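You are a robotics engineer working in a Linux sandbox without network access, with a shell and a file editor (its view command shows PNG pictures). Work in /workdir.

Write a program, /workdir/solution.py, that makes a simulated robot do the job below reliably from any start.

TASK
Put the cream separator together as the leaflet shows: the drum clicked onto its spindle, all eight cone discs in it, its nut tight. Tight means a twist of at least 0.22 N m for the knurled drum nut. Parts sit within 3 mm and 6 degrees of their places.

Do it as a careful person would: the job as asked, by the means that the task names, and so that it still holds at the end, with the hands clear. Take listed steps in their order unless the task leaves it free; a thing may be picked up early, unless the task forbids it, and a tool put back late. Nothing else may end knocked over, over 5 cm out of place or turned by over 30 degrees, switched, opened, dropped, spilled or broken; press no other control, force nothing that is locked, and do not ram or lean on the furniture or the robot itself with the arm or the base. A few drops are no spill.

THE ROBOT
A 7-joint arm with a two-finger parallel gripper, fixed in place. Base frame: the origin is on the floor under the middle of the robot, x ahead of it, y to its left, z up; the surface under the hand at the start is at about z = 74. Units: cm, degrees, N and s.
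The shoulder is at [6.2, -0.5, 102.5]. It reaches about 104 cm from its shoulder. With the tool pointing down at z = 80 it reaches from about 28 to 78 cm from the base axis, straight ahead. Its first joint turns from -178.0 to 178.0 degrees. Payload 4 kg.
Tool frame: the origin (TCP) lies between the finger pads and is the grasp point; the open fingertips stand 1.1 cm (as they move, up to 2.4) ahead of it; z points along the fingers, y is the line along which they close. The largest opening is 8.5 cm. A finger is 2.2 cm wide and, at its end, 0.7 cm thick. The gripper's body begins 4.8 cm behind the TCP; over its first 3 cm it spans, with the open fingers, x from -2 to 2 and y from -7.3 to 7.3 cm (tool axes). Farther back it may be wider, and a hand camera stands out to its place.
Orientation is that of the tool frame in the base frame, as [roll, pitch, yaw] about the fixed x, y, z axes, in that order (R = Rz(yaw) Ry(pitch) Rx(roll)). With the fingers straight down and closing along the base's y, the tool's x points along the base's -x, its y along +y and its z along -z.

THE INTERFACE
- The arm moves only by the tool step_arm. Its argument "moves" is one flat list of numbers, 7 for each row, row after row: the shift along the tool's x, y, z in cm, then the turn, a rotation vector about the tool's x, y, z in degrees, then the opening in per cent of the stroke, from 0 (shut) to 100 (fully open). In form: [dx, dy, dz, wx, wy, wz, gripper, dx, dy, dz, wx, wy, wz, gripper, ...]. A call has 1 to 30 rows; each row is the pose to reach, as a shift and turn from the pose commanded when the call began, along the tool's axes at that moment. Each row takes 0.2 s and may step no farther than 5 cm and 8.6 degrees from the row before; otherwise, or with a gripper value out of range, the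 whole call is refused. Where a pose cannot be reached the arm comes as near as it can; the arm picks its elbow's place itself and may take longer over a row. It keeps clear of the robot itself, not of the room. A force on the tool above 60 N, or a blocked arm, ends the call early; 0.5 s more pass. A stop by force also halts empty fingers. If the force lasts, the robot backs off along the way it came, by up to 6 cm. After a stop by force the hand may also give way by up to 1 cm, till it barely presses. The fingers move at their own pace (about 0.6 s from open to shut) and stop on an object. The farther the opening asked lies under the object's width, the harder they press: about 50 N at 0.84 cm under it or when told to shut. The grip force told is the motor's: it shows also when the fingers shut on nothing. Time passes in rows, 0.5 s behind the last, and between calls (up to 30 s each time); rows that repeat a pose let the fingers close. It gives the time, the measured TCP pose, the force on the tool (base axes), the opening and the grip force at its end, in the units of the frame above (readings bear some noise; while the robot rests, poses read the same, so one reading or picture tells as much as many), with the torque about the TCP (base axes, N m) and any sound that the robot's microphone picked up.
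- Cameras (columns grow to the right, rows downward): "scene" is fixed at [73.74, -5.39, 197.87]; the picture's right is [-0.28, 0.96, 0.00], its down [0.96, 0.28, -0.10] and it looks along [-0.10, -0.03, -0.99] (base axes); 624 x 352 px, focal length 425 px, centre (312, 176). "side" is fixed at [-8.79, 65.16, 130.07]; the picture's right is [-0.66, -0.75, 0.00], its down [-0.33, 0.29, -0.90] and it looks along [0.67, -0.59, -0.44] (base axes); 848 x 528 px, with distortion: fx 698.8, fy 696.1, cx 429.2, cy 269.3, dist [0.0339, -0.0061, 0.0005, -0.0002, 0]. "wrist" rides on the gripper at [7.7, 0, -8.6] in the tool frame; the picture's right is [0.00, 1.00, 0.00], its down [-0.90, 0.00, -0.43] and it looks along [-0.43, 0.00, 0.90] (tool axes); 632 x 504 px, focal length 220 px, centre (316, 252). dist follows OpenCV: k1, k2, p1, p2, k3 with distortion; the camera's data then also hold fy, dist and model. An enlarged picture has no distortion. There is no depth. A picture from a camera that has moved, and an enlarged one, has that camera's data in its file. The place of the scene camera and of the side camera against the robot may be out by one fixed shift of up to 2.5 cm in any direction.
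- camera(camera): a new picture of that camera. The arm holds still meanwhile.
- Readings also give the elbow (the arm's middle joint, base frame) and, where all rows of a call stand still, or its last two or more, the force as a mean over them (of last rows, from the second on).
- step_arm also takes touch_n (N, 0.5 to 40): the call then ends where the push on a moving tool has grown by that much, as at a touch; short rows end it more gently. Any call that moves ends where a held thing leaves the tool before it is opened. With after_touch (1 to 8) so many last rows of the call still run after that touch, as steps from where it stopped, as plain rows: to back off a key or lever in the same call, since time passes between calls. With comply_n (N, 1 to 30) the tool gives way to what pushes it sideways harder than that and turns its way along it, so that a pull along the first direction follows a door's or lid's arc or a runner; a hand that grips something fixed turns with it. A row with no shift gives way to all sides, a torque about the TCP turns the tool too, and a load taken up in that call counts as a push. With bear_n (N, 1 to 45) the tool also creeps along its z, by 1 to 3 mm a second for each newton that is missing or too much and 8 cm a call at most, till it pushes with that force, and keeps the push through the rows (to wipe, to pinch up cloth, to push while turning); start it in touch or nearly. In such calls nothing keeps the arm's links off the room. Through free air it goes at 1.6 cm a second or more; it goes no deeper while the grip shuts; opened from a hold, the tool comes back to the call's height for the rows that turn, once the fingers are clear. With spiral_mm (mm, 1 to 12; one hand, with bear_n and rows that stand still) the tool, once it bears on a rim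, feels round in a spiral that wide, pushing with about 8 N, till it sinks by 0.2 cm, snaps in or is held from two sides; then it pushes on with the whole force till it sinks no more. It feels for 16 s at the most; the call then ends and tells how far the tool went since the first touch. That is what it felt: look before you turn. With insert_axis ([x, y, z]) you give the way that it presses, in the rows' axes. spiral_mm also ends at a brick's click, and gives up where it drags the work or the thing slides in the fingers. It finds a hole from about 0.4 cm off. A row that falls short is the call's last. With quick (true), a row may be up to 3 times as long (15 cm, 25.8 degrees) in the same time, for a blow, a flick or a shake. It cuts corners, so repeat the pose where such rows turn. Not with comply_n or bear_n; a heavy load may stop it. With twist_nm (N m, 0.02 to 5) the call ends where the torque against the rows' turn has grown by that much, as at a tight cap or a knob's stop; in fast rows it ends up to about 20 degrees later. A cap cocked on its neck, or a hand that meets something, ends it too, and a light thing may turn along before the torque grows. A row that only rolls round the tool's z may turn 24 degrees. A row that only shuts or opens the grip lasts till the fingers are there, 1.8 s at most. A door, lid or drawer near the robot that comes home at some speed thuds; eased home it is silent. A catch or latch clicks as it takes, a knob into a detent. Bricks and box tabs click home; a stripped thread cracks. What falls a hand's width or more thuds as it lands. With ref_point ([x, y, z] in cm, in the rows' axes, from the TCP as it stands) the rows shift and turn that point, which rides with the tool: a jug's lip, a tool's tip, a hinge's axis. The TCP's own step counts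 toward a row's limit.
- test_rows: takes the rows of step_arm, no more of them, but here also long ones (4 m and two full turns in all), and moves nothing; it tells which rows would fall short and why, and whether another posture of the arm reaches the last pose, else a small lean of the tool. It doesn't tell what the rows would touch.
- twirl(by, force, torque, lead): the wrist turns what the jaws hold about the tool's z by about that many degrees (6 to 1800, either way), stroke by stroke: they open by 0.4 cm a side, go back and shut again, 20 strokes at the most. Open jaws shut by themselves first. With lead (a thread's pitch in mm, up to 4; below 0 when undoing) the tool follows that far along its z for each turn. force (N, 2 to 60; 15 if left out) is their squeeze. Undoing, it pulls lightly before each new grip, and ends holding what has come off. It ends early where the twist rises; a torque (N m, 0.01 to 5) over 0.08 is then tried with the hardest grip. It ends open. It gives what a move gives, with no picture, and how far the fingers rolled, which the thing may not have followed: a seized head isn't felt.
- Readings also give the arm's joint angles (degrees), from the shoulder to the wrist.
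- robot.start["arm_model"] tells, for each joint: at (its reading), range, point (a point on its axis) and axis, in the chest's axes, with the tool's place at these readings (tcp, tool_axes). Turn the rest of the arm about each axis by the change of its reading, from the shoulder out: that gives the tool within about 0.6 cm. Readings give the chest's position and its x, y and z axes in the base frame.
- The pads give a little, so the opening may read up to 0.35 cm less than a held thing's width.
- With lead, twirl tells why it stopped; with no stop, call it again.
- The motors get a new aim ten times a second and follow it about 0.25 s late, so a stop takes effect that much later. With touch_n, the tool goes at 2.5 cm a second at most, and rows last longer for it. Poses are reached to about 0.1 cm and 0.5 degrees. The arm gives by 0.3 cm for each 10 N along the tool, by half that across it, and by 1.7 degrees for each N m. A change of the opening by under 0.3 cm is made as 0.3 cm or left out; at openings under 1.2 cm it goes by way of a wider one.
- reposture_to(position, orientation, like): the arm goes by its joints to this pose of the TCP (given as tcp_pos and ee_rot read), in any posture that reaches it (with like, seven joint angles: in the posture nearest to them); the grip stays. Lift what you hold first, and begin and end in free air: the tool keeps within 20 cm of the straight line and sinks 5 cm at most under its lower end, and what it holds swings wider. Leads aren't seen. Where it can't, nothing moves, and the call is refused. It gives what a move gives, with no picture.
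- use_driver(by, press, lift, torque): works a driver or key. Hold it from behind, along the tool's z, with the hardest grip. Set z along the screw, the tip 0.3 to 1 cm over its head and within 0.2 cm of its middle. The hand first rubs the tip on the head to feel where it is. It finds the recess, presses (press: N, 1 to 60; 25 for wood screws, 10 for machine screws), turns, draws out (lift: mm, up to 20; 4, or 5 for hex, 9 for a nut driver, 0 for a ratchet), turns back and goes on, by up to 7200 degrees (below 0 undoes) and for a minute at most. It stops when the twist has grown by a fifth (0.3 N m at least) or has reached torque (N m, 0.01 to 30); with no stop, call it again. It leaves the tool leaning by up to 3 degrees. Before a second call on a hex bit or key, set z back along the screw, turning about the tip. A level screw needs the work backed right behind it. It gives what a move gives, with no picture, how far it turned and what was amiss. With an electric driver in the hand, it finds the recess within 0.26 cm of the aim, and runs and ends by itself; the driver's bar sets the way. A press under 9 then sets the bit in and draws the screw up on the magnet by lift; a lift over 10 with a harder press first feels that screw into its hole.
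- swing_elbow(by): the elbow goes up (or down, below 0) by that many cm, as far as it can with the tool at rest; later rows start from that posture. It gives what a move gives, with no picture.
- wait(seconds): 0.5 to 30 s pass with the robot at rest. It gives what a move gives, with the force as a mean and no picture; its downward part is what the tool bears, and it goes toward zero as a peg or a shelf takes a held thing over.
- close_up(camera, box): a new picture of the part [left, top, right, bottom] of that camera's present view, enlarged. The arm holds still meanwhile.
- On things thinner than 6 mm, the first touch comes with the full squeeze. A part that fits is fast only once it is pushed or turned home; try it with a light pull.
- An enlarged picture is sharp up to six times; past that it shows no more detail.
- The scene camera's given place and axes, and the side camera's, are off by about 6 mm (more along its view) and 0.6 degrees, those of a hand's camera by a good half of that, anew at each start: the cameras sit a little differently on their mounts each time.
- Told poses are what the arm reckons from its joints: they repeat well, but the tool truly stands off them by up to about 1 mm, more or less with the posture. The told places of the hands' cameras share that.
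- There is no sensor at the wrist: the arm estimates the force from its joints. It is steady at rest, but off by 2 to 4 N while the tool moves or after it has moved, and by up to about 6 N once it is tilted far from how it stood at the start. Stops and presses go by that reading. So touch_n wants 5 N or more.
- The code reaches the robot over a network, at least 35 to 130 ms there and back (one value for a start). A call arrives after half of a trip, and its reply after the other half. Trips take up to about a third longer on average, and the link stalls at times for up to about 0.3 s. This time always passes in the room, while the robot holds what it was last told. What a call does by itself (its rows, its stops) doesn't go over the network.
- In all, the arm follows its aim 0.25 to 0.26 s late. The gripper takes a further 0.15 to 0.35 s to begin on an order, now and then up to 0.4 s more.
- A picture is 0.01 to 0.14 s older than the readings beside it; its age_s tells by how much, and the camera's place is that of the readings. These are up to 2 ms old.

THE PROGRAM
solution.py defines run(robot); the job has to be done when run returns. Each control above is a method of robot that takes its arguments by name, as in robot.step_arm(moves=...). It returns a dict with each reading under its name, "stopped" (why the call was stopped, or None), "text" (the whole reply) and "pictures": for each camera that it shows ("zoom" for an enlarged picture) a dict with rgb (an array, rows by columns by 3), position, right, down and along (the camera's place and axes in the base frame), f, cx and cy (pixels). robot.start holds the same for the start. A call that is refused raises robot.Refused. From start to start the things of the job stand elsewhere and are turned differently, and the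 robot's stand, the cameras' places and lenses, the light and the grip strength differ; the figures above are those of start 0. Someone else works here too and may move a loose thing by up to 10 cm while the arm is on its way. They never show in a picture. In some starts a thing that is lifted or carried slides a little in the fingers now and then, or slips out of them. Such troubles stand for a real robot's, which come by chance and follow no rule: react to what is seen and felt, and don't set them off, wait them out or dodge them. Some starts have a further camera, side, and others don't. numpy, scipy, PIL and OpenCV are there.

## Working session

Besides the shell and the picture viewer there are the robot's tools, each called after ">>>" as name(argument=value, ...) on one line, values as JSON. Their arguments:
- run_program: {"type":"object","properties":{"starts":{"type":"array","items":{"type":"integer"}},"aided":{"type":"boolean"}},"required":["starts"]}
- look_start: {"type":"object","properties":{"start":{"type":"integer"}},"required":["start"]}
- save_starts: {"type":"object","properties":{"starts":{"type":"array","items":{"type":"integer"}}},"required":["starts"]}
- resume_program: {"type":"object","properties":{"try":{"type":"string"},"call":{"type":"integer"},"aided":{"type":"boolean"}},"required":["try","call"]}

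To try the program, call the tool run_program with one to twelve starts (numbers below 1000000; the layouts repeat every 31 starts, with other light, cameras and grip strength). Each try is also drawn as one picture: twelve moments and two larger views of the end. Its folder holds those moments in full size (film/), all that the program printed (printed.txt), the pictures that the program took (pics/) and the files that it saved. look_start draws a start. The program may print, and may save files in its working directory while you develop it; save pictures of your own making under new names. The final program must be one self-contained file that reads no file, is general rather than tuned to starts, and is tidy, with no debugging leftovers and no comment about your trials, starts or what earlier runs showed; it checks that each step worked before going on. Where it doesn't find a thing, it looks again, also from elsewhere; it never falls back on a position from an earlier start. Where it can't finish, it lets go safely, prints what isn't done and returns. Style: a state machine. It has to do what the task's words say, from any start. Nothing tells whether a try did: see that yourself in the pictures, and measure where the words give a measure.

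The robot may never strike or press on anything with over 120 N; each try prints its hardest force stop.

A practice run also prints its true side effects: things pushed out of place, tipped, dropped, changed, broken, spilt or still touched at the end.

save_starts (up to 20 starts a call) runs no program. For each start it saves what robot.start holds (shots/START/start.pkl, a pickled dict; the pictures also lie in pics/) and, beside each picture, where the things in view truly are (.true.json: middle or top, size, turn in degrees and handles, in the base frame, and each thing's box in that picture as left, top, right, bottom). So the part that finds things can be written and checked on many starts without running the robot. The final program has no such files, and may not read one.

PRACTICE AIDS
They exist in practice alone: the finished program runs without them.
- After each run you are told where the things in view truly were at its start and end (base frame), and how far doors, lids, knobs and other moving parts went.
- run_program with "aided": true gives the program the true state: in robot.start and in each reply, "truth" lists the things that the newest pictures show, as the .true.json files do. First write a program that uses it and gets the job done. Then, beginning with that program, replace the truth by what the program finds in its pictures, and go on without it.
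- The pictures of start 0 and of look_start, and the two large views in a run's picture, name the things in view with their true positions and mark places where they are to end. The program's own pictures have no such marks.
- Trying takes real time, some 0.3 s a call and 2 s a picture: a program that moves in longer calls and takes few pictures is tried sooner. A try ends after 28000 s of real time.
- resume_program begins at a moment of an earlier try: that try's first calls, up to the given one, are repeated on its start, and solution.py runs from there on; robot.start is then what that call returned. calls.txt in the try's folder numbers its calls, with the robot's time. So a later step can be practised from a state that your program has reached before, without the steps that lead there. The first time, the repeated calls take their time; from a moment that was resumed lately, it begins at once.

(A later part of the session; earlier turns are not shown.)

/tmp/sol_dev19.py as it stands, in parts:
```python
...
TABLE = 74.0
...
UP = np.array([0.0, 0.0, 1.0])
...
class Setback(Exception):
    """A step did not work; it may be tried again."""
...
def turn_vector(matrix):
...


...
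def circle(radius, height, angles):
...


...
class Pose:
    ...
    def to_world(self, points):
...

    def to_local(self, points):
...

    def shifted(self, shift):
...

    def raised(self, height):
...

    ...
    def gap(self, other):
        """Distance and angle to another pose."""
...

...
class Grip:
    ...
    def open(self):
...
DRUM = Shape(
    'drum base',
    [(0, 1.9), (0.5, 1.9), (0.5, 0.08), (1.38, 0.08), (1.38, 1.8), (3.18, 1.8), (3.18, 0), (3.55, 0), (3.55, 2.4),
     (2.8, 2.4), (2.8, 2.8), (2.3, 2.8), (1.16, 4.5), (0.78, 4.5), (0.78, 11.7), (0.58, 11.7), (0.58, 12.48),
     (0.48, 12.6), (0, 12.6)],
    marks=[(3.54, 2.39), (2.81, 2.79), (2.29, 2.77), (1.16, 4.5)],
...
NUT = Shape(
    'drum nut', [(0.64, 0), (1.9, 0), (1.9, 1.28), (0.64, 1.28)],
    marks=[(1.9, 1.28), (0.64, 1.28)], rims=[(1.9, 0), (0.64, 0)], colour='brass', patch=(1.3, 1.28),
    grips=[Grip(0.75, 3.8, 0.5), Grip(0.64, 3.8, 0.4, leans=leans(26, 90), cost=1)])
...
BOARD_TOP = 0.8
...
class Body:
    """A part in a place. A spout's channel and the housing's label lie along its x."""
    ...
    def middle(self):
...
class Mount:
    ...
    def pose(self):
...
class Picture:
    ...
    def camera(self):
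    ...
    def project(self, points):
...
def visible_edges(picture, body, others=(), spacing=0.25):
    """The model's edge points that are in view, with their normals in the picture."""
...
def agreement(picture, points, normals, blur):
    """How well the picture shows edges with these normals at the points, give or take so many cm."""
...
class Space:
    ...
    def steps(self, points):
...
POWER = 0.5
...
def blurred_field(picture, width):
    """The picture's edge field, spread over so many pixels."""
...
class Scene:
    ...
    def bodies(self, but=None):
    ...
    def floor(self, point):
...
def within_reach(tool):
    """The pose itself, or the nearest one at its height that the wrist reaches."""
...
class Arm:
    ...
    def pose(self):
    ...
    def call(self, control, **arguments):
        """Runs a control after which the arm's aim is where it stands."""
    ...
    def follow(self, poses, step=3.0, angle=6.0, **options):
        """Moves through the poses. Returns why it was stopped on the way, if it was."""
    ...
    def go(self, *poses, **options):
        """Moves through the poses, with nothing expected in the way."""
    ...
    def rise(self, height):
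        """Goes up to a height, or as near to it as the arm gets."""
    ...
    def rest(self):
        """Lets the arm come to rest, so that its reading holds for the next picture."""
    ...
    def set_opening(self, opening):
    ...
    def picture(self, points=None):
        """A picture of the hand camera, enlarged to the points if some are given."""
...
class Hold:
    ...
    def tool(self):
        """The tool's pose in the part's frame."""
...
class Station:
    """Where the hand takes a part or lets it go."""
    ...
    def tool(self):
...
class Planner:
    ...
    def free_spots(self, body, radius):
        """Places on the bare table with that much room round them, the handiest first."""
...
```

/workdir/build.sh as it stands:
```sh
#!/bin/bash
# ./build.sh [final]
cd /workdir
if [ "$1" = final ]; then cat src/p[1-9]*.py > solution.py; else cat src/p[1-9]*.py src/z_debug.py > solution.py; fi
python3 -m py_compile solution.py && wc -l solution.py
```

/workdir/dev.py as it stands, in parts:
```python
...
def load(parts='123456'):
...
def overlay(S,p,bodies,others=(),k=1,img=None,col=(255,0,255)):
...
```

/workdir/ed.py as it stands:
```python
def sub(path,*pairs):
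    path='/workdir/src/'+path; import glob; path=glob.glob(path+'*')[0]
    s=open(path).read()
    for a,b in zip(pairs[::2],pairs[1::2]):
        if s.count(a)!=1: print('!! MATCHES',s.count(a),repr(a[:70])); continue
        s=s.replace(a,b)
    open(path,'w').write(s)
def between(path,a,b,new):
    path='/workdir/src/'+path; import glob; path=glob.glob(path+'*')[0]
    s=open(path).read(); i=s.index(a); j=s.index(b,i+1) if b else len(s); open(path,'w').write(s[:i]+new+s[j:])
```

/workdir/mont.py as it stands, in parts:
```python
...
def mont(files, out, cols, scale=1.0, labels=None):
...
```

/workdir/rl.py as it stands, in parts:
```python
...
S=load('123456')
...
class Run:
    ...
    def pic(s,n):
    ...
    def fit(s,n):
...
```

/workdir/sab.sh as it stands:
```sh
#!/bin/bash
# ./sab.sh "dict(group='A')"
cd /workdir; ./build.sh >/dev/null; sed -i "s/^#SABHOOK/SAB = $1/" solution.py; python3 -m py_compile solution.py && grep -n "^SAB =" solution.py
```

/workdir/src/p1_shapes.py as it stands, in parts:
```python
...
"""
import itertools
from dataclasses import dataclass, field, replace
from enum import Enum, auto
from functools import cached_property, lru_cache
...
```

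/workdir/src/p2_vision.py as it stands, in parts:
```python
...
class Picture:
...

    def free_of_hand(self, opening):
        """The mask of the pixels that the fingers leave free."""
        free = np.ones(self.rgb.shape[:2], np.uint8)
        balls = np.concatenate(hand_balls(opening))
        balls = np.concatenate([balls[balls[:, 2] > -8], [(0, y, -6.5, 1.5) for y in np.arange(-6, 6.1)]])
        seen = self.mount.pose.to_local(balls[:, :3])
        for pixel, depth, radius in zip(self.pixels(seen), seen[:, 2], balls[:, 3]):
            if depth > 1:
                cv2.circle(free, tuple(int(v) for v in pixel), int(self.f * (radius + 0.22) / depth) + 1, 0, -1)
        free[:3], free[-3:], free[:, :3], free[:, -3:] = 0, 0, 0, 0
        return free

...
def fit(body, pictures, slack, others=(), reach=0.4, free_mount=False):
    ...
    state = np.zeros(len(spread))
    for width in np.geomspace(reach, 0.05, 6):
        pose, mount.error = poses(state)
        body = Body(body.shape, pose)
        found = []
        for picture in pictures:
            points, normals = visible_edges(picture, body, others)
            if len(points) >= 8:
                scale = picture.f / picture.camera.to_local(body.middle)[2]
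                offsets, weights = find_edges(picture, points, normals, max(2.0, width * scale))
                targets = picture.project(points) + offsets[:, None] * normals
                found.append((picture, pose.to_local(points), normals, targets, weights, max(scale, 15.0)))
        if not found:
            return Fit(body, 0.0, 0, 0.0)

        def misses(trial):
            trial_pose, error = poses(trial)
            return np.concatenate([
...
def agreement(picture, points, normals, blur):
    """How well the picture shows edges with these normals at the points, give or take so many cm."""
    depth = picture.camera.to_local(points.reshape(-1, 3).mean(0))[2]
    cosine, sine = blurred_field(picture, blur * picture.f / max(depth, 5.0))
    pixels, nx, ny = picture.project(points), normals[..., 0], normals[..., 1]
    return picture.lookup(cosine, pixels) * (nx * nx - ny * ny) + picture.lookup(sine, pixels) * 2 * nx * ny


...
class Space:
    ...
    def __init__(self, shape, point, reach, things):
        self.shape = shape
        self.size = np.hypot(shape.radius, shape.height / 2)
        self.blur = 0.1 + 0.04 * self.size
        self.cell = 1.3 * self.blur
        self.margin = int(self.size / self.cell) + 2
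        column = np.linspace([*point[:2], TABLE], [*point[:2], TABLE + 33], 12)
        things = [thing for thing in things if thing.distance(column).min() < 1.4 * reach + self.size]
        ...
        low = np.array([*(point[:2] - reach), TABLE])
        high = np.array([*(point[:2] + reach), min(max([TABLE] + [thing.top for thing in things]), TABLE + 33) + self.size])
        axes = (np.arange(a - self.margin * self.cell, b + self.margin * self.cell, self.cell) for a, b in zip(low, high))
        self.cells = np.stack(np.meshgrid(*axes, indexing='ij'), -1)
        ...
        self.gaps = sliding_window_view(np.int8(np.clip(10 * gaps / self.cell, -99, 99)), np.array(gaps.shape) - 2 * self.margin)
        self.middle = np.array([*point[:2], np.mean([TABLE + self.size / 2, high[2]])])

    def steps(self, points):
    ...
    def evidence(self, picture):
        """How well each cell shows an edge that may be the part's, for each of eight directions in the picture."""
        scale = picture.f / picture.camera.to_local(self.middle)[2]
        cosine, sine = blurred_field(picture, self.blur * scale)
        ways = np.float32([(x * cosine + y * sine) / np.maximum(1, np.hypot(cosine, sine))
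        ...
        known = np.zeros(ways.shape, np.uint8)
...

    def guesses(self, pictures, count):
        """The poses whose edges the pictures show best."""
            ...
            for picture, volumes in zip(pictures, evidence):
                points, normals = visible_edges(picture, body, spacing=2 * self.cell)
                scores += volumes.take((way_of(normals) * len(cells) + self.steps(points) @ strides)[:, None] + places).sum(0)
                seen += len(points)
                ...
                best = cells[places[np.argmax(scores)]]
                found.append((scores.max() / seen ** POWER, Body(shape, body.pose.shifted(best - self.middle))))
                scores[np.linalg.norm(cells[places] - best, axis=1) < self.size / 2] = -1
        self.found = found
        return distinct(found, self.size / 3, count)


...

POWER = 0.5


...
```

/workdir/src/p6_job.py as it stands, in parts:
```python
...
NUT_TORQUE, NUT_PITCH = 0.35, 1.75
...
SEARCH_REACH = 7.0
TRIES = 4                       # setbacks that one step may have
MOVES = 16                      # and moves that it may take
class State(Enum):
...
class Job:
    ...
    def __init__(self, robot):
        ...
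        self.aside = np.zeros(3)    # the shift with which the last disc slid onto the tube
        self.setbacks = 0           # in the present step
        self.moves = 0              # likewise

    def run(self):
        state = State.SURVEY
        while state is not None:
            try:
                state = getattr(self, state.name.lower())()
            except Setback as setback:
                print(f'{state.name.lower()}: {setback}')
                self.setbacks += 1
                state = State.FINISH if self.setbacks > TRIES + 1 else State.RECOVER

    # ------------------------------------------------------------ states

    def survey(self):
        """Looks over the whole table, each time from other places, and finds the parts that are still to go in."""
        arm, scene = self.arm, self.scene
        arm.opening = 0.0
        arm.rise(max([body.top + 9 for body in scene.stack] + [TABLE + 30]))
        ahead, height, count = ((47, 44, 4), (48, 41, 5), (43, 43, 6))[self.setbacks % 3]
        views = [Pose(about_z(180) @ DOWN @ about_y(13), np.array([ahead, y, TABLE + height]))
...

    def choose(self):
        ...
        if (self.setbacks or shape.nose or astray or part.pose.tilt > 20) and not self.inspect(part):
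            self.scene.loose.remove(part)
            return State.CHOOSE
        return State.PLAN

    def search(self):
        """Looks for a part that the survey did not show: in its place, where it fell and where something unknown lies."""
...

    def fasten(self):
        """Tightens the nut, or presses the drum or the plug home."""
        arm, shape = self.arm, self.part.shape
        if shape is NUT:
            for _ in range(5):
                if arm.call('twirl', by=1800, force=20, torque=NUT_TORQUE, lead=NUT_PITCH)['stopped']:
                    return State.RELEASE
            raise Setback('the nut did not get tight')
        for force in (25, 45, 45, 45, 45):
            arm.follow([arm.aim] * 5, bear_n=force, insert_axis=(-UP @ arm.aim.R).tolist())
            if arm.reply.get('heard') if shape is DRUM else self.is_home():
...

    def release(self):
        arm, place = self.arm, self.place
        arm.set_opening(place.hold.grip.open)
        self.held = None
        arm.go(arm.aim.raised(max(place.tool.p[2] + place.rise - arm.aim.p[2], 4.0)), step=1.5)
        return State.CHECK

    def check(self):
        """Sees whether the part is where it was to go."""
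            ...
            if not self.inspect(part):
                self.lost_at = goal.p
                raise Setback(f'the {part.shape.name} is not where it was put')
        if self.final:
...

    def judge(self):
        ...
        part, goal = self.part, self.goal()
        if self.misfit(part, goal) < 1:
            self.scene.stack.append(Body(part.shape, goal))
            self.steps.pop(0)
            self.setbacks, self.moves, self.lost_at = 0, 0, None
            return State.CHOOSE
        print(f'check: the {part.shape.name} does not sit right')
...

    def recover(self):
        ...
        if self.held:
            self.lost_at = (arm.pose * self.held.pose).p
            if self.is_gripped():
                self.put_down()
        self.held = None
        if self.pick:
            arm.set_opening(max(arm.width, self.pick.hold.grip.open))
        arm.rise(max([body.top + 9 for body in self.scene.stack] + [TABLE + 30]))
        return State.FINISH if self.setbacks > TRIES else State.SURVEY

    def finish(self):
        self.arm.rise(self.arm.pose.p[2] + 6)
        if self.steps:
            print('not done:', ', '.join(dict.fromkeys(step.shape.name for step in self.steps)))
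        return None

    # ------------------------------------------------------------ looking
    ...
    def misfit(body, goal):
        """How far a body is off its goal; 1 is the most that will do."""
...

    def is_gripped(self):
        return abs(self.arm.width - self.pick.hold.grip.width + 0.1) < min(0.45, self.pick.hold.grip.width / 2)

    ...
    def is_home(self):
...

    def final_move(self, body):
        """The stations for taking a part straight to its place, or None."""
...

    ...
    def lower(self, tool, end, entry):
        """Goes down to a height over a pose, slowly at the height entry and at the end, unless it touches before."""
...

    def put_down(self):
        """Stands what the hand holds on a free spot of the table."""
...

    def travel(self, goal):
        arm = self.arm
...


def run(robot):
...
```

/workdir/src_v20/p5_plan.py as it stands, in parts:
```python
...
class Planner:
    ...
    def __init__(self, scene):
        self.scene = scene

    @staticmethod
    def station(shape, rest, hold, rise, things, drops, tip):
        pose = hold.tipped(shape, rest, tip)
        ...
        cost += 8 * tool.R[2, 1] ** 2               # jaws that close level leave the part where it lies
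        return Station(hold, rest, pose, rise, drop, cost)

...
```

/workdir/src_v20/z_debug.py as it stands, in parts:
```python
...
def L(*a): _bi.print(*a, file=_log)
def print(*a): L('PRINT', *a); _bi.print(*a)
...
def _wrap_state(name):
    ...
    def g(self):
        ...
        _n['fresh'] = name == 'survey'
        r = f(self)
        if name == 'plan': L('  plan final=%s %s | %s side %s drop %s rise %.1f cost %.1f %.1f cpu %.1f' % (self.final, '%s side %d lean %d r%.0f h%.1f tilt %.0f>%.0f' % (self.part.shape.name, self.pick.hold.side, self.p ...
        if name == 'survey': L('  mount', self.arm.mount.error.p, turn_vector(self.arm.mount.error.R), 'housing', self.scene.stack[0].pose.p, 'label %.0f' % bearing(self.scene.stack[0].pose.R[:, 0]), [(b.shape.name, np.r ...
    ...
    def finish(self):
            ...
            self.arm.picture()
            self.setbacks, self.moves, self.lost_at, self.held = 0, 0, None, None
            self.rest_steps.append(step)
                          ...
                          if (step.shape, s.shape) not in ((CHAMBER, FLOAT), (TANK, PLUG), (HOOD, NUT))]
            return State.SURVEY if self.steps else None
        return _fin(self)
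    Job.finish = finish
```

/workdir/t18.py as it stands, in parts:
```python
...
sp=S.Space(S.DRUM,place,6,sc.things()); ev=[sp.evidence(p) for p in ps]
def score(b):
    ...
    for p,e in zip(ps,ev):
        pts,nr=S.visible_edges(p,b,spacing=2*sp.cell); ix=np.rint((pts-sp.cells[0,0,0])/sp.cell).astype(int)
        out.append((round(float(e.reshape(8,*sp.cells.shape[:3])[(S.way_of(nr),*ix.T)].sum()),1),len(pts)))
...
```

View /workdir/v/a.png

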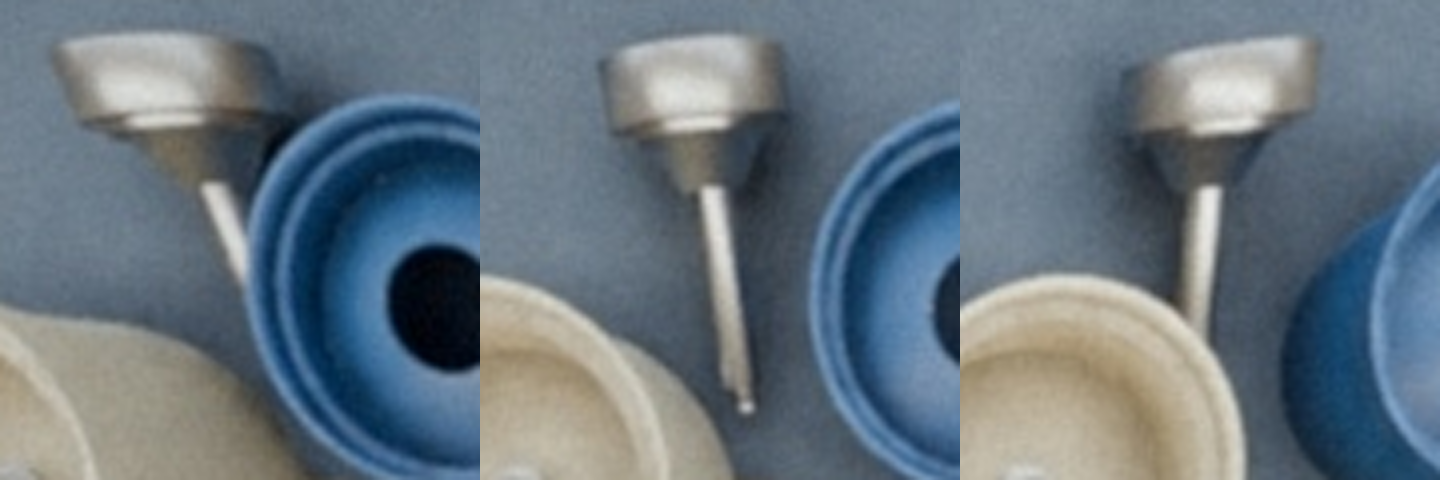

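```bash
cd /workdir && python3 - <<'E'
from ed import *
sub('p2', """        high = np.array([*(point[:2] + reach), min(max([TABLE] + [thing.top for thing in things]), TABLE + 33) + self.size])
""", """        high = np.array([*(point[:2] + reach), max([TABLE + BOARD_TOP] + [body.top for body in self.bodies]) + self.size])
""", """        self.middle = np.array([*point[:2], np.mean([TABLE + self.size / 2, high[2]])])
""", """        self.middle = np.array([*point[:2], max(point[2], TABLE + self.size / 2)])
""")
E
python3 t18.py; python3 t12.py
```

```text
[68.79 -5.62 76.26] 0.6634615384615384 106.27771356065206
0.6397727272727273 0.3162784348853583 [68.93 -5.51 76.31]
[(7.0, 77), (11.8, 78), (12.8, 68)]
[70.14 -5.64 79.06] 76 [(16.1, 86), (28.5, 88), (18.6, 85)]
[70.65 -5.64 78.05] 83 [(15.7, 85), (27.7, 86), (16.4, 82)]
[77.73  0.43 77.04] 111 [(17.1, 69), (9.9, 79), (9.1, 80)]
[74.7  -0.58 77.54] 125 [(7.2, 54), (17.9, 78), (17.3, 75)]
[74.7  -0.07 77.54] 125 [(16.5, 63), (20.3, 75), (18.4, 74)]
 scores [4.9, 4.5, 4.0, 3.7, 3.5, 2.9, 2.9, 2.7] rank [0, 1] [([58.8, 8.6, 85.3], 68, 0.73, 0.4), ([58.8, 8.6, 85.3], 68, 0.7, 0.39), ([58.5, 8.5, 87.5], 49, 0.4, 0.19), ([58.7, 8.0, 81.9], 109, 0.37, 0.18)]
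bowl [58.76  8.61 85.32] tilt 68 sup 0.73 q 0.40 n652 7s
 scores [8.5, 8.2, 6.7, 6.7, 6.6, 6.4, 5.8, 5.8] rank [0, 1, 7] [([39.2, 22.4, 76.5], 144, 0.96, 0.58), ([39.2, 22.3, 76.5], 144, 0.92, 0.57), ([39.3, 22.6, 77.1], 140, 0.75, 0.36), ([38.2, 23.3, 77.8], 44, 0.6, 0.32)]
flank [39.15 22.36 76.47] tilt 144 sup 0.96 q 0.58 n228 4s
 scores [5.7, 5.7, 4.8, 4.8, 3.8, 3.8, 3.7, 3.7] rank [0, 1, 2, 3] [([39.8, -2.6, 76.0], 89, 0.8, 0.53), ([39.8, -2.6, 76.0], 91, 0.79, 0.52), ([39.9, -2.7, 76.0], 91, 0.78, 0.51), ([39.9, -2.7, 76.0], 89, 0.78, 0.51)]
nut [39.81 -2.63 75.97] tilt 89 sup 0.80 q 0.53 n251 11s
```

```bash
cd /workdir && cat >> t18.py <<'E'
ims=[]
for p in ps:
    c=p.project(ref[0].middle).astype(int); im=overlay(S,p,[ref[0]],sc.bodies()); sl=np.s_[max(c[1]-60,0):c[1]+60,max(c[0]-60,0):max(c[0]-60,0)+120]
    pts,nr=S.visible_edges(p,ref[0],spacing=2*sp.cell); a=S.agreement(p,pts,nr,sp.blur); print(a.clip(-1,1).sum())
    im=cv2.resize(p.rgb[sl],None,fx=4,fy=4,interpolation=cv2.INTER_CUBIC)
    for x,v in zip(p.project(pts),a): cv2.circle(im,tuple(int(q) for q in (x+.5-[sl[1].start,sl[0].start])*4),2,(0,255,0) if v>.4 else (255,0,0) if v<-.1 else (255,255,0),-1)
    ims.append(im)
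mont(ims,'v/a.png',3,1)
E
python3 t18.py | tail -3
```

```text
19.61251237362594
15.288402049439155
13.685610554356783
```

View /workdir/v/a.png

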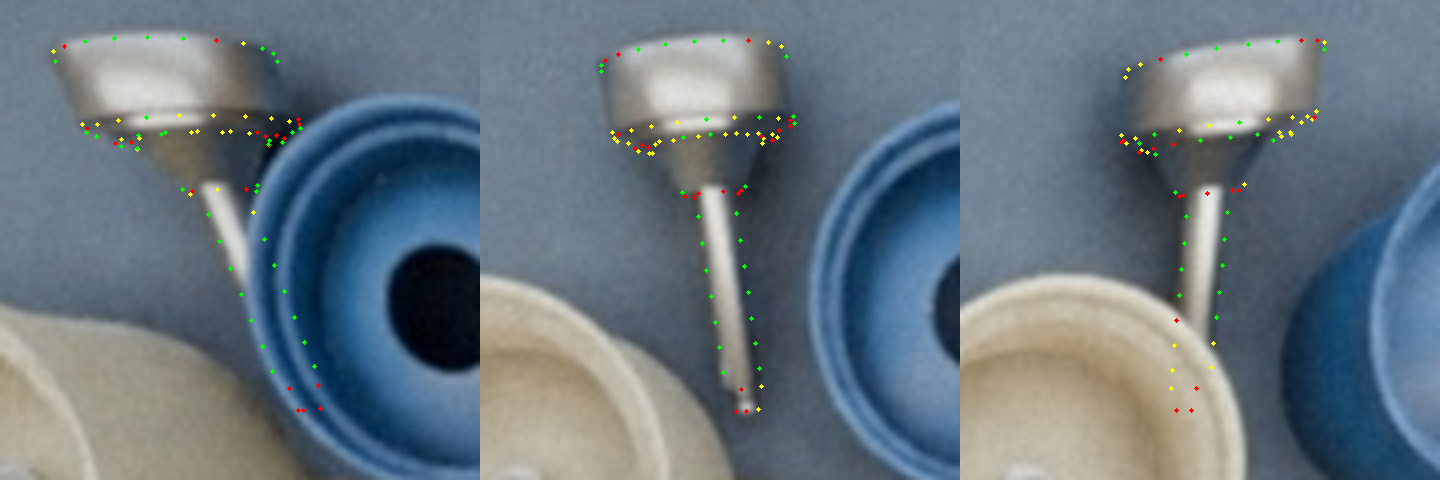

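```bash
cd /workdir && python3 - <<'E'
from ed import *
sub('p2', """                points, normals = visible_edges(picture, body, spacing=2 * self.cell)
                scores +=""", """                points, normals = self.spread_edges(picture, body)
                scores +=""", """    def guesses(self, pictures, count):""", """    def spread_edges(self, picture, body):
        \"\"\"A body's edge points and their normals, thinned out where the picture shows them crowded.\"\"\"
        points, normals = visible_edges(picture, body, spacing=1.5 * self.cell)
        squares = np.floor(picture.project(points) / (1.7 * self.cell * picture.scale(self.middle))) @ [1, 1000]
        kept = np.unique(squares[::-1], return_index=True)[1]
        return points[::-1][kept], normals[::-1][kept]

    def guesses(self, pictures, count):""",
"        scale = picture.f / picture.camera.to_local(self.middle)[2]\n", "        scale = picture.scale(self.middle)\n",
"                scale = picture.f / picture.camera.to_local(body.middle)[2]\n", "                scale = picture.scale(body.middle)\n",
"""    depth = picture.camera.to_local(points.reshape(-1, 3).mean(0))[2]
    cosine, sine = blurred_field(picture, blur * picture.f / max(depth, 5.0))
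""", """    cosine, sine = blurred_field(picture, blur * picture.scale(points.reshape(-1, 3).mean(0)))
""", """    def free_of_hand(self, opening):""", """    def scale(self, point):
        \"\"\"Pixels for each cm at a point.\"\"\"
        return self.f / max(self.camera.to_local(point)[2], 5.0)

    def free_of_hand(self, opening):""")
E
sed -i 's/pts,nr=S.visible_edges(p,b,spacing=2\*sp.cell); ix/pts,nr=sp.spread_edges(p,b); ix/' t18.py; python3 t18.py | head -8; python3 t12.py | cut -c1-200
```

```text
[68.79 -5.62 76.26] 0.6634615384615384 106.27771356065206
0.6397727272727273 0.3162784348853583 [68.93 -5.51 76.31]
[(10.6, 62), (17.0, 55), (13.8, 54)]
[69.13 -5.64 77.04] 118 [(15.8, 58), (23.2, 57), (14.6, 53)]
[69.13 -5.13 76.53] 111 [(13.1, 57), (18.9, 55), (16.3, 51)]
[70.14 -5.64 79.06] 76 [(14.7, 83), (22.2, 80), (13.6, 74)]
[69.64 -5.64 79.57] 62 [(9.4, 84), (23.6, 78), (12.2, 79)]
[74.7  -0.07 77.54] 125 [(12.2, 60), (6.4, 54), (13.6, 59)]
 scores [4.8, 4.6, 3.5, 3.4, 3.1, 2.9, 2.9, 2.6] rank [0, 1] [([58.8, 8.6, 85.3], 68, 0.72, 0.4), ([58.8, 8.6, 85.3], 68, 0.7, 0.39), ([58.1, 9.0, 88.5], 43, 0.4, 0.18), ([59.3, 8.8, 81.9], 110, 0.32,
bowl [58.77  8.6  85.32] tilt 68 sup 0.72 q 0.40 n651 10s
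 scores [8.0, 8.0, 6.9, 6.4, 6.3, 6.3, 6.1, 5.5] rank [0, 1, 2] [([39.2, 22.4, 76.5], 144, 0.96, 0.58), ([39.1, 22.3, 76.2], 148, 0.78, 0.46), ([39.2, 22.4, 76.9], 136, 0.79, 0.38), ([38.2, 23.3, 77.8
flank [39.15 22.36 76.47] tilt 144 sup 0.96 q 0.58 n228 4s
 scores [5.8, 5.8, 4.5, 4.3, 4.2, 3.9, 3.8, 3.2] rank [0, 1, 2, 4] [([39.8, -2.6, 76.0], 88, 0.79, 0.53), ([39.8, -2.6, 76.0], 91, 0.79, 0.52), ([39.9, -2.7, 76.0], 91, 0.78, 0.51), ([40.0, -2.7, 76.1
nut [39.81 -2.63 75.98] tilt 88 sup 0.79 q 0.53 n251 11s
```

```bash
cd /workdir && python3 - <<'E'
from ed import *
sub('p2', "scores.max() / seen ** POWER", "scores.max() / np.sqrt(seen)", "        self.found = found\n", "", "POWER = 0.5\n", "")
sub('p1', "import itertools\n", "import itertools\nfrom contextlib import suppress\n")
sub('p5', """        self.scene = scene

    @staticmethod
    def station(shape, rest, hold, rise, things, drops, tip):""", """        self.scene = scene
        self.failed = []        # the tool poses at which taking a part went wrong

    def station(self, shape, rest, hold, rise, things, drops, tip):""",
"""        return Station(hold, rest, pose, rise, drop, cost)""", """        cost += 6 * sum(np.all(np.array(tool.gap(failed)) < [2.5, 25]) for failed in self.failed)
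        return Station(hold, rest, pose, rise, drop, cost)""")
between('p6', "    def run(self):", "    # ------------------------------------------------------------ states", '''    def run(self):
        state = State.SURVEY
        while state is not State.FINISH:
            try:
                state = getattr(self, state.name.lower())()
            except Exception as setback:
                print(f'{state.name.lower()}: {setback}')
                if state in (State.APPROACH, State.GRASP):
                    self.planner.failed.append(self.pick.tool)
                self.setbacks += 1
                state = State.FINISH if self.setbacks > TRIES + 2 else State.RECOVER
        self.finish()

''')
sub('p6', "((47, 44, 4), (48, 41, 5), (43, 43, 6))[self.setbacks % 3]", "((45, 44, 5), (48, 41, 5), (43, 43, 6))[self.setbacks % 3]",
"TRIES = 4   ", "TRIES = 6   ",
"""        self.setbacks = 0           # in the present step
""", """        self.fastened = False       # whether the part of the present step has been pressed home or tightened
        self.setbacks = 0           # in the present step
""",
"""        self.scene.loose.remove(part)
        arm.go(tool.raised(self.pick.rise), step=1.2)
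""", """        self.scene.loose.remove(part)
        if self.final and self.awaits_fastening(part):
            return State.FASTEN
        arm.go(tool.raised(self.pick.rise), step=1.2)
""")
between('p6', "    def fasten(self):", "    def release(self):", '''    def fasten(self):
        """Tightens the nut, or presses the drum or the plug home."""
        shape = self.part.shape
        self.fastened = self.tighten() if shape is NUT else self.press()
        if not self.fastened:
            self.let_go()
            raise Setback(f'the {shape.name} did not get fast')
        return State.RELEASE

''')
between('p6', "    def release(self):", "    def check(self):", '''    def release(self):
        self.let_go()
        return State.CHECK

''')
sub('p6', """        if self.misfit(part, goal) < 1:
            self.scene.stack.append(Body(part.shape, goal))
            self.steps.pop(0)
            self.setbacks, self.moves, self.lost_at = 0, 0, None
""", """        if self.misfit(part, goal) < 1 and (self.fastened or not self.steps[0].proud):
            self.scene.stack.append(Body(part.shape, goal))
            self.steps.pop(0)
            self.setbacks, self.moves, self.lost_at, self.fastened, self.planner.failed = 0, 0, None, False, []
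""", """        self.setbacks += 1
        self.scene.loose.append(part)
""", """        self.setbacks, self.fastened = self.setbacks + 1, False
        self.scene.loose.append(part)
""", """        self.arm.rise(self.arm.pose.p[2] + 6)
        if self.steps:
            print('not done:', ', '.join(dict.fromkeys(step.shape.name for step in self.steps)))
        return None
""", """        \"\"\"Takes the hand clear and tells what is left.\"\"\"
        with suppress(Setback):
            self.arm.rise(self.arm.pose.p[2] + 6)
        if self.steps:
            print('not done:', ', '.join(dict.fromkeys(step.shape.name for step in self.steps)))
""", """    def is_gripped(self):""", """    def awaits_fastening(self, body):
        \"\"\"Whether a body stands on its place and only needs to be pressed home or tightened.\"\"\"
        goal, proud = self.goal(), self.steps[0].proud
        return proud and self.misfit(body, goal.raised(np.clip(body.pose.p[2] - goal.p[2], 0, proud))) < 1

    def is_gripped(self):""")
between('p6', "    def put_down(self):", "    def travel(self", '''    def tighten(self):
        """Turns the nut down. Tells whether the twist rose to the full torque."""
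        twirls = (self.arm.call('twirl', by=1800, force=20, torque=NUT_TORQUE, lead=NUT_PITCH) for _ in range(5))
        return any(reply['stopped'] for reply in twirls)

    def press(self):
        """Presses the held part down. Tells whether it went home, which the drum does with a click."""
        arm = self.arm
        for force in (25, 45, 45, 45, 45):
            arm.follow([arm.aim] * 5, bear_n=force, insert_axis=(-UP @ arm.aim.R).tolist())
            if arm.reply.get('heard') if self.part.shape is DRUM else self.is_home():
                return True
        return self.is_home()

    def let_go(self):
        arm, place = self.arm, self.place
        arm.set_opening(place.hold.grip.open)
        self.held, self.lost_at = None, place.rest.p
        arm.go(arm.aim.raised(max(place.tool.p[2] + place.rise - arm.aim.p[2], 4.0)), step=1.5)

    def put_down(self):
        """Lowers what the hand holds until it touches, on a free spot of the table if the hand gets to one."""
        arm, shape = self.arm, self.held.shape
        body = Body(shape, arm.pose * self.held.pose)
        hang = arm.pose.p[2] - body.pose.to_world(shape.skin)[:, 2].min()
        for spot in self.planner.free_spots(body, shape.radius + 5.0):
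            with suppress(Setback):
                self.travel(within_reach(arm.pose.shifted([*(spot - body.middle[:2]), TABLE + hang + 4.0 - arm.pose.p[2]])))
                break
        self.lower(arm.pose.raised(TABLE + hang - arm.pose.p[2]), -0.5, 0.8)

''')
sub('p6', """            self.lost_at = (arm.pose * self.held.pose).p
            if self.is_gripped():
                self.put_down()
""", """            if self.is_gripped():
                self.put_down()
            self.lost_at = (arm.pose * self.held.pose).p
""", """                self.lost_at = goal.p
""", "")
sub('z_debug', """        r = f(self)
        if name == 'plan'""", """        try: r = f(self)
        except Setback: raise
        except Exception:
            import traceback; L('BUG', traceback.format_exc()); _bi.print('BUG'); raise
        if name == 'plan'""", """            return State.SURVEY if self.steps else None
""", """            return self.run() if self.steps else None
""", "self.setbacks, self.moves, self.lost_at, self.held = 0, 0, None, None", "self.setbacks, self.moves, self.lost_at, self.held, self.fastened = 0, 0, None, None, False")
E
grep -n "STOP" runs/020_start15/log.txt | cut -c1-400; grep -n "place + circle\|def search" src/p6_job.py; sed -i 's/^S.POWER.*//; /^_g=S.Space.guesses/,/^S.Space.guesses=gs/d' t12.py
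```

```text
557:STOP None [-0.07, -0.16, 0.22]
559:STOP None [-0.02, -0.08, 0.18]
561:STOP the twist at the wrist rose to the torque asked for [-0.13, -0.22, 0.12]
121:    def search(self):
129:            pictures = self.views(place + circle(SEARCH_REACH + shape.radius, shape.height / 2 + 1, np.arange(0, 360, 20)))
```

```bash
cd /workdir && python3 - <<'E'
from ed import *
sub('p6', """        twirls = (self.arm.call('twirl', by=1800, force=20, torque=NUT_TORQUE, lead=NUT_PITCH) for _ in range(5))
        return any(reply['stopped'] for reply in twirls)
""", """        for _ in range(5):
            stopped = self.arm.call('twirl', by=1800, force=20, torque=NUT_TORQUE, lead=NUT_PITCH)['stopped']
            if stopped:
                return 'torque' in stopped
        return False
""", """        arm.opening = 0.0
        arm.rise(max([body.top + 9 for body in scene.stack] + [TABLE + 30]))
""", """        arm.rise(self.safe_height())
        arm.opening = 0.0
""", """        arm.rise(max([body.top + 9 for body in self.scene.stack] + [TABLE + 30]))
""", """        arm.rise(self.safe_height())
""", """    def final_move(self, body):""", """    def safe_height(self):
        \"\"\"A height at which the hand is clear of everything, even if the present part is on the stack.\"\"\"
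        return max([body.top + self.steps[0].shape.height + 6 for body in self.scene.stack] + [TABLE + 30])

    def final_move(self, body):""")
E
./sab.sh "dict(group='B')"
```

```text
2109:SAB = None
2110:SAB = dict(group='B')
```

>>> run_program(starts=[7,9,10,11])

```text
start 7: the program ran to its end; ended at 1238 s after 568 calls; force stops 0; side effects: none; picture: runs/022_start7/film.png
truly, at the start (base frame, cm): rubber ring middle [55.8, 36.0, 76.0], turned -84.0 degrees; cone disc middle [37.8, 44.6, 77.1], turned -84.0 degrees; cone disc middle [38.7, 36.2, 77.1], turned -84.0 degrees; cone disc middle [39.6, 27.7, 77.1], turned -84.0 degrees; cone disc middle [40.5, 19.3, 77.1], turned -84.0 degrees; cone disc middle [46.2, 45.6, 77.1], turned -84.0 degrees; cone disc middle [47.2, 37.1, 77.1], turned -84.0 degrees; cone disc middle [48.1, 28.7, 77.1], turned -84.0 degrees; cone disc middle [49.0, 20.2, 77.1], turned -84.0 degrees; necked disc middle [54.7, 46.5, 77.8], turned -84.0 degrees; drum hood middle [37.6, -19.4, 78.4], turned 49.0 degrees; milk spout middle [74.3, -1.4, 78.2], turned 15.0 degrees; cream spout middle [74.5, -24.7, 75.8], turned 68.0 degrees; float chamber middle [40.5, -41.8, 75.9], turned 172.0 degrees; float middle [59.6, 58.5, 75.1], turned -59.0 degrees; milk tank middle [59.0, -48.5, 78.2], turned 177.0 degrees
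truly, at the end (base frame, cm): rubber ring middle [55.8, 36.0, 76.0], turned -84.0 degrees; cone disc middle [37.8, 44.7, 77.1], turned -84.0 degrees; cone disc middle [38.7, 36.2, 77.1], turned -84.0 degrees; cone disc middle [39.6, 27.8, 77.1], turned -84.0 degrees; cone disc middle [40.5, 19.3, 77.1], turned -84.0 degrees; cone disc middle [46.2, 45.6, 77.1], turned -84.0 degrees; cone disc middle [47.1, 37.1, 77.1], turned -84.0 degrees; cone disc middle [48.1, 28.7, 77.1], turned -84.0 degrees; cone disc middle [49.0, 20.2, 77.1], turned -84.0 degrees; necked disc middle [54.7, 46.5, 77.8], turned -84.0 degrees; drum hood middle [37.6, -19.4, 78.4], turned 49.0 degrees; milk spout middle [52.5, 8.9, 87.7], turned -151.0 degrees; cream spout middle [52.4, 5.5, 92.9], turned -30.0 degrees; float chamber middle [53.4, 7.2, 95.8], turned -115.0 degrees; float middle [53.5, 7.2, 95.3], turned -8.0 degrees; milk tank middle [53.5, 7.2, 101.1], turned -134.0 degrees
grasp: the arm was stopped: stopped in row 5: the force on the tool changed by as much as was asked; the commanded pose now lies on the row's line, as far along as the tool got
carry: dropped on purpose
carry: dropped on purpose
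carry: dropped on purpose
carry: dropped on purpose
carry: dropped on purpose
carry: dropped on purpose
set: the plug catches on its way down

start 9: the program ran to its end; ended at 1214 s after 526 calls; force stops 0; side effects: none; picture: runs/022_start9/film.png
truly, at the start (base frame, cm): rubber ring middle [65.3, 35.3, 76.0], turned -100.0 degrees; cone disc middle [50.4, 48.7, 77.1], turned -100.0 degrees; cone disc middle [48.9, 40.3, 77.1], turned -100.0 degrees; cone disc middle [47.4, 31.9, 77.1], turned -100.0 degrees; cone disc middle [45.9, 23.6, 77.1], turned -100.0 degrees; cone disc middle [58.8, 47.2, 77.1], turned -100.0 degrees; cone disc middle [57.3, 38.8, 77.1], turned -100.0 degrees; cone disc middle [55.8, 30.4, 77.1], turned -100.0 degrees; cone disc middle [54.3, 22.1, 77.1], turned -100.0 degrees; necked disc middle [67.1, 45.7, 77.8], turned -100.0 degrees; drum hood middle [47.1, -16.8, 78.4], turned -161.0 degrees; milk spout middle [69.1, -9.9, 78.2], turned 162.0 degrees; cream spout middle [69.1, -30.8, 75.8], turned 75.0 degrees; float chamber middle [40.7, -32.8, 75.9], turned 9.0 degrees; float middle [70.9, 11.4, 75.1], turned 97.0 degrees; milk tank middle [55.8, -54.1, 78.2], turned -106.0 degrees
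truly, at the end (base frame, cm): rubber ring middle [65.3, 35.3, 76.0], turned -100.0 degrees; cone disc middle [50.4, 48.7, 77.1], turned -100.0 degrees; cone disc middle [48.9, 40.3, 77.1], turned -100.0 degrees; cone disc middle [47.4, 31.9, 77.1], turned -100.0 degrees; cone disc middle [45.9, 23.6, 77.1], turned -100.0 degrees; cone disc middle [58.8, 47.2, 77.1], turned -100.0 degrees; cone disc middle [57.3, 38.8, 77.1], turned -100.0 degrees; cone disc middle [55.8, 30.4, 77.1], turned -100.0 degrees; cone disc middle [54.3, 22.1, 77.1], turned -100.0 degrees; necked disc middle [67.1, 45.7, 77.8], turned -100.0 degrees; drum hood middle [47.2, -16.4, 78.4], turned -160.0 degrees; milk spout middle [71.0, -5.3, 78.2], turned 160.0 degrees; cream spout middle [52.4, 0.5, 85.3], turned -31.0 degrees; float chamber middle [53.4, 2.1, 88.2], turned -42.0 degrees; float middle [53.5, 2.2, 87.7], turned 95.0 degrees; milk tank middle [53.4, 2.1, 93.5], turned -31.0 degrees
survey: the views of the housing do not agree
survey: the views of the housing do not agree
survey: the views of the housing do not agree
survey: the views of the housing do not agree
survey: the views of the housing do not agree
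survey: the views of the housing do not agree
carry: dropped on purpose
FAILED milk spout
carry: dropped on purpose
carry: dropped on purpose
grasp: the arm was stopped: stopped in row 5: the held thing left the tool; the commanded pose is now the measured one
carry: dropped on purpose
carry: dropped on purpose
carry: dropped on purpose

start 10: the program ran to its end; ended at 1326 s after 500 calls; force stops 0; side effects: none; picture: runs/022_start10/film.png
truly, at the start (base frame, cm): rubber ring middle [66.8, 39.7, 76.0], turned -80.0 degrees; cone disc middle [48.2, 47.2, 77.1], turned -80.0 degrees; cone disc middle [49.7, 38.8, 77.1], turned -80.0 degrees; cone disc middle [51.1, 30.5, 77.1], turned -80.0 degrees; cone disc middle [52.6, 22.1, 77.1], turned -80.0 degrees; cone disc middle [56.6, 48.7, 77.1], turned -80.0 degrees; cone disc middle [58.0, 40.3, 77.1], turned -80.0 degrees; cone disc middle [59.5, 31.9, 77.1], turned -80.0 degrees; cone disc middle [60.9, 23.5, 77.1], turned -80.0 degrees; necked disc middle [65.0, 50.1, 77.8], turned -80.0 degrees; drum hood middle [48.7, -15.3, 78.4], turned -5.0 degrees; milk spout middle [74.9, -0.3, 78.2], turned -59.0 degrees; cream spout middle [74.8, -30.6, 75.8], turned 89.0 degrees; float chamber middle [49.8, -28.3, 75.9], turned -85.0 degrees; float middle [69.8, 19.7, 75.6], turned -176.0 degrees; milk tank middle [63.0, -49.2, 78.2], turned 76.0 degrees
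truly, at the end (base frame, cm): rubber ring middle [66.8, 39.7, 76.0], turned -80.0 degrees; cone disc middle [48.2, 47.2, 77.1], turned -80.0 degrees; cone disc middle [49.7, 38.9, 77.1], turned -80.0 degrees; cone disc middle [51.1, 30.5, 77.1], turned -80.0 degrees; cone disc middle [52.5, 22.1, 77.1], turned -80.0 degrees; cone disc middle [56.6, 48.7, 77.1], turned -80.0 degrees; cone disc middle [58.0, 40.3, 77.1], turned -80.0 degrees; cone disc middle [59.5, 31.9, 77.1], turned -80.0 degrees; cone disc middle [60.9, 23.5, 77.1], turned -80.0 degrees; necked disc middle [65.0, 50.1, 77.8], turned -80.0 degrees; drum hood middle [48.7, -15.3, 78.4], turned -5.0 degrees; milk spout middle [62.5, 8.9, 87.7], turned -151.0 degrees; cream spout middle [62.4, 5.5, 92.9], turned -30.0 degrees; float chamber middle [63.4, 7.2, 95.8], turned -41.0 degrees; float middle [63.4, 7.2, 95.3], turned -148.0 degrees; milk tank middle [63.4, 7.3, 101.1], turned 168.0 degrees
survey: the views of the housing do not agree
carry: dropped on purpose
carry: dropped on purpose
carry: dropped on purpose
carry: a place is out of reach
carry: dropped on purpose
carry: dropped on purpose
plan: no hold was found for the plug
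plan: no hold was found for the plug
plan: no hold was found for the plug
plan: no hold was found for the plug
plan: no hold was found for the plug
plan: no hold was found for the plug
FAILED plug

start 11: the program ran to its end; ended at 1939 s after 611 calls; force stops 0; side effects: none; picture: runs/022_start11/film.png
truly, at the start (base frame, cm): rubber ring middle [58.5, 41.1, 76.0], turned -74.0 degrees; cone disc middle [39.3, 46.7, 77.1], turned -74.0 degrees; cone disc middle [41.6, 38.5, 77.1], turned -74.0 degrees; cone disc middle [43.9, 30.4, 77.1], turned -74.0 degrees; cone disc middle [46.1, 22.2, 77.1], turned -74.0 degrees; cone disc middle [47.5, 49.0, 77.1], turned -74.0 degrees; cone disc middle [49.8, 40.8, 77.1], turned -74.0 degrees; cone disc middle [52.1, 32.6, 77.1], turned -74.0 degrees; cone disc middle [54.3, 24.4, 77.1], turned -74.0 degrees; necked disc middle [55.7, 51.3, 77.8], turned -74.0 degrees; drum hood middle [34.3, -13.7, 78.4], turned -143.0 degrees; milk spout middle [60.7, -10.5, 78.2], turned -96.0 degrees; cream spout middle [68.4, -27.9, 75.8], turned -94.0 degrees; float chamber middle [34.0, -28.9, 75.9], turned -98.0 degrees; float middle [29.6, 52.7, 75.1], turned -148.0 degrees; milk tank middle [44.1, -47.4, 78.2], turned -92.0 degrees
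truly, at the end (base frame, cm): rubber ring middle [58.5, 41.1, 76.0], turned -74.0 degrees; cone disc middle [40.5, 43.0, 76.0], turned 85.0 degrees; cone disc middle [41.6, 38.4, 77.2], turned -75.0 degrees; cone disc middle [43.9, 30.4, 77.1], turned -74.0 degrees; cone disc middle [46.1, 22.2, 77.1], turned -74.0 degrees; cone disc middle [47.5, 49.0, 77.1], turned -74.0 degrees; cone disc middle [49.8, 40.8, 77.1], turned -74.0 degrees; cone disc middle [52.1, 32.6, 77.1], turned -74.0 degrees; cone disc middle [54.3, 24.4, 77.1], turned -74.0 degrees; necked disc middle [55.7, 51.3, 77.8], turned -74.0 degrees; drum hood middle [34.3, -13.7, 78.4], turned -143.0 degrees; milk spout middle [80.4, -16.1, 78.2], turned -129.0 degrees; cream spout middle [47.4, 5.5, 85.3], turned -29.0 degrees; float chamber middle [48.4, 7.2, 88.2], turned -57.0 degrees; float middle [48.4, 7.1, 87.7], turned -134.0 degrees; milk tank middle [48.4, 7.1, 93.5], turned -28.0 degrees
carry: dropped on purpose
plan: no hold was found for the milk spout
plan: no hold was found for the milk spout
plan: no hold was found for the milk spout
plan: no hold was found for the milk spout
plan: no hold was found for the milk spout
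plan: no hold was found for the milk spout
FAILED milk spout
carry: dropped on purpose
carry: dropped on purpose
carry: dropped on purpose
carry: dropped on purpose
carry: dropped on purpose
plan: no hold was found for the plug
plan: no hold was found for the plug
plan: no hold was found for the plug
plan: no hold was found for the plug
plan: no hold was found for the plug
plan: no hold was found for the plug
FAILED plug
```

```bash
cd /workdir && python3 sm2.py '022*'; grep -A8 BUG runs/022*/log.txt | head -30
```

```text
022_start7 !grasp: was stopped: stopped in row 5: the forc (c34) i15 
  milk spout at [71 5 11](c67) i26 F(l0 h7.6 0>0) OK 
  cream spout at [ 68 -14 19](c132) i47 F(l0 h2.8 0>0) OK 
  float chamber at [ 43 -38 22](c190) i65 F(l0 h3.0 0>0) OK 
  float at [ 57 -14 19](c272) i88 p(l58 h1.3 90>20) F(l0 h1.5 0>0) OK 
  milk tank at [ 62 -34 25](c353) i113 F(l0 h7.2 0>0) OK 
  plug at [53 7 33](c412) i130 S F(l8 h8.1 1>0) !set: catches on its way down (c450) i151 p(l68 h8.0 85>0) F(l8 h8.1 0>0) OK
022_start9 !survey: of do not agree (c2) i10 !survey: of do not agree (c25) i20 !survey: of do not agree (c48) i31 !survey: of do not agree (c74) i41 !survey: of do not agree (c97) i51 !survey: of do not agree (c120) i62 
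  milk spout at [ 68 -11 11](c184) i78 FAILED F(l0 h2.8 0>0) 
  cream spout at [ 64 -22 11 ](c219) i90 F(l0 h2.8 0>0) OK 
  float chamber at [ 48 -22 14 ](c277) i108 F(l0 h3.0 0>0) OK !grasp: was stopped: stopped in row 5: the held (c325) i124 
  float at [70 11 12 ](c361) i135 F(l0 h1.5 0>0) OK 
  milk tank at [ 55 -53 17](c424) i153 F(l0 h7.2 0>0) OK 
  plug at [53 2 26 ](c482) i170 S F(l0 h8.1 2>0) OK
022_start10 !survey: of do not agree (c2) i10 
  milk spout at [75 1 11](c65) i26 F(l0 h7.6 0>0) OK 
  cream spout at [ 72 -30 11](c129) i47 F(l0 h2.8 0>0) OK 
  float chamber at [ 49 -28 14](c191) i65 F(l0 h3.0 0>0) OK !carry: a place is out of reach (c247) i82 
  milk tank at [ 70 -19 25](c301) i99 F(l0 h7.2 0>0) OK 
  plug at [65 9 33](c358) i116 S !plan: no hold was found for the plug (c383) i125 S !plan: no hold was found for the plug (c407) i135 S !plan: no hold was found for the plug (c429) i144 S !plan: no hold was found for the plug (c451) i153 S !plan: no hold was found for the plug (c475) i163 S !plan: no hold was found for the plug (c497) i172 FAILED
022_start11 
  milk spout at [54 2 13](c43) i16 S !plan: no hold was found for spout (c79) i31 S !plan: no hold was found for spout (c116) i47 !plan: no hold was found for spout (c133) i54 S !plan: no hold was found for spout (c166) i69 S !plan: no hold was found for spout (c202) i85 S !plan: no hold was found for spout (c235) i100 FAILED F(l0 h2.8 0>0) 
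  cream spout at [51 5 11](c267) i112 F(l40 h2.8 65>0) OK 
  float chamber at [48 7 14](c327) i130 S OK 
  float at [42 38 17](c368) i145 F(l0 h1.5 5>0) OK 
  milk tank at [ 44 -47 17](c425) i162 F(l0 h7.2 0>0) OK 
  plug at [56 13 26](c483) i179 !plan: no hold was found for the plug (c503) i186 !plan: no hold was found for the plug (c522) i194 !plan: no hold was found for the plug (c540) i201 !plan: no hold was found for the plug (c558) i208 !plan: no hold was found for the plug (c578) i216 S !plan: no hold was found for the plug (c608) i229 FAILED
```

```bash
cd /workdir; grep -h "fit housing\|mount" runs/022_start9/log.txt runs/022_start10/log.txt | cut -c1-150 | head -14; grep -h "fit housing" runs/02[0-2]*/log.txt runs/019*/log.txt | grep -o "sup [0-9.]*" | cut -c5- | tr '\n' ' '; cat > t19.py <<'E'
from rl import *
import sys
R=Run(sys.argv[1]); n=int(sys.argv[2]); import pickle
d=pickle.load(open(f'{R.d}/i{n+5:03d}.pkl','rb')); R.m.error=S.Pose(*d['err']); print(R.m.error.p,S.turn_vector(R.m.error.R))
ims=[overlay(S,R.pic(k),[R.fit(k)[0]],[]) for k in range(n,n+5)]
mont(ims,'v/a.png',3,.8)
E
python3 t19.py 022_start9 6
```

```text
  fit housing i[6, 7, 8, 9, 10] sup 0.46 q0.20 n1032 p[53.05  2.07  0.02] rel[-1.15 -0.33  0.02] moved[-0.08 -0.01  0.02] tilt 0.0
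  fit housing i[16, 17, 18, 19, 20] sup 0.41 q0.19 n1028 p[53.12  2.11  0.01] rel[-0.08  0.11  0.01] moved[ 0.02 -0.02  0.01] tilt 0.0
  fit housing i[27, 28, 29, 30, 31] sup 0.44 q0.20 n1031 p[53.16  2.07  0.  ] rel[-0.24 -0.13  0.  ] moved[ 0.02 -0.03  0.  ] tilt 0.0
  fit housing i[37, 38, 39, 40, 41] sup 0.46 q0.21 n1027 p[53.19  2.07 -0.01] rel[-0.21  0.07 -0.01] moved[ 0.05 -0.   -0.01] tilt 0.0
  fit housing i[47, 48, 49, 50, 51] sup 0.44 q0.21 n1027 p[53.21  2.08 -0.01] rel[-0.19  0.08 -0.01] moved[ 0.08 -0.03 -0.01] tilt 0.0
  fit housing i[58, 59, 60, 61, 62] sup 0.45 q0.21 n1026 p[53.2   2.11 -0.  ] rel[-0.4   0.31 -0.  ] moved[ 0.1  -0.01 -0.  ] tilt 0.0
  fit housing i[68, 69, 70, 71, 72] sup 0.99 q0.72 n1026 p[53.4   2.22  0.07] rel[-0.    0.42  0.07] moved[0.06 0.06 0.07] tilt 0.0
  mount [0.3  0.43 1.01] [ 0.02 -0.04 -0.26] housing [53.4   2.22 74.07] label -180 [('milk tank', [56.0, -54.0], 0), ('milk spout', [69.0, -12.0], 0)
  mount [0.3  0.43 1.01] [ 0.02 -0.04 -0.26] housing [53.4   2.22 74.07] label -180 [('milk tank', [56.0, -54.0], 0), ('milk spout', [70.0, -7.0], 0),
  mount [0.3  0.43 1.01] [ 0.02 -0.04 -0.26] housing [53.4   2.22 74.07] label -180 [('milk tank', [56.0, -54.0], 0), ('milk spout', [70.0, -7.0], 0),
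  mount [0.3  0.43 1.01] [ 0.02 -0.04 -0.26] housing [53.4   2.22 74.07] label -180 [('milk tank', [56.0, -54.0], 0), ('milk spout', [70.0, -7.0], 0),
  mount [0.3  0.43 1.01] [ 0.02 -0.04 -0.26] housing [53.4   2.22 74.07] label -180 [('milk tank', [56.0, -54.0], 0), ('milk spout', [70.0, -7.0], 0),
  mount [0.3  0.43 1.01] [ 0.02 -0.04 -0.26] housing [53.4   2.22 74.07] label -180 [('milk tank', [56.0, -54.0], 0), ('milk spout', [70.0, -7.0], 0),
  mount [0.3  0.43 1.01] [ 0.02 -0.04 -0.26] housing [53.4   2.22 74.07] label -180 [('milk tank', [52.0, -53.0], 0), ('milk spout', [70.0, -7.0], 0),
0.98 0.99 0.99 0.99 0.98 0.99 0.98 0.97 0.73 0.99 0.94 0.99 0.46 0.41 0.44 0.46 0.44 0.45 0.99 0.98 0.99 0.99 0.99 0.99 0.99 1.00 0.99 [0.3  0.7  0.14] [-0.09  0.08 -0.15]
```

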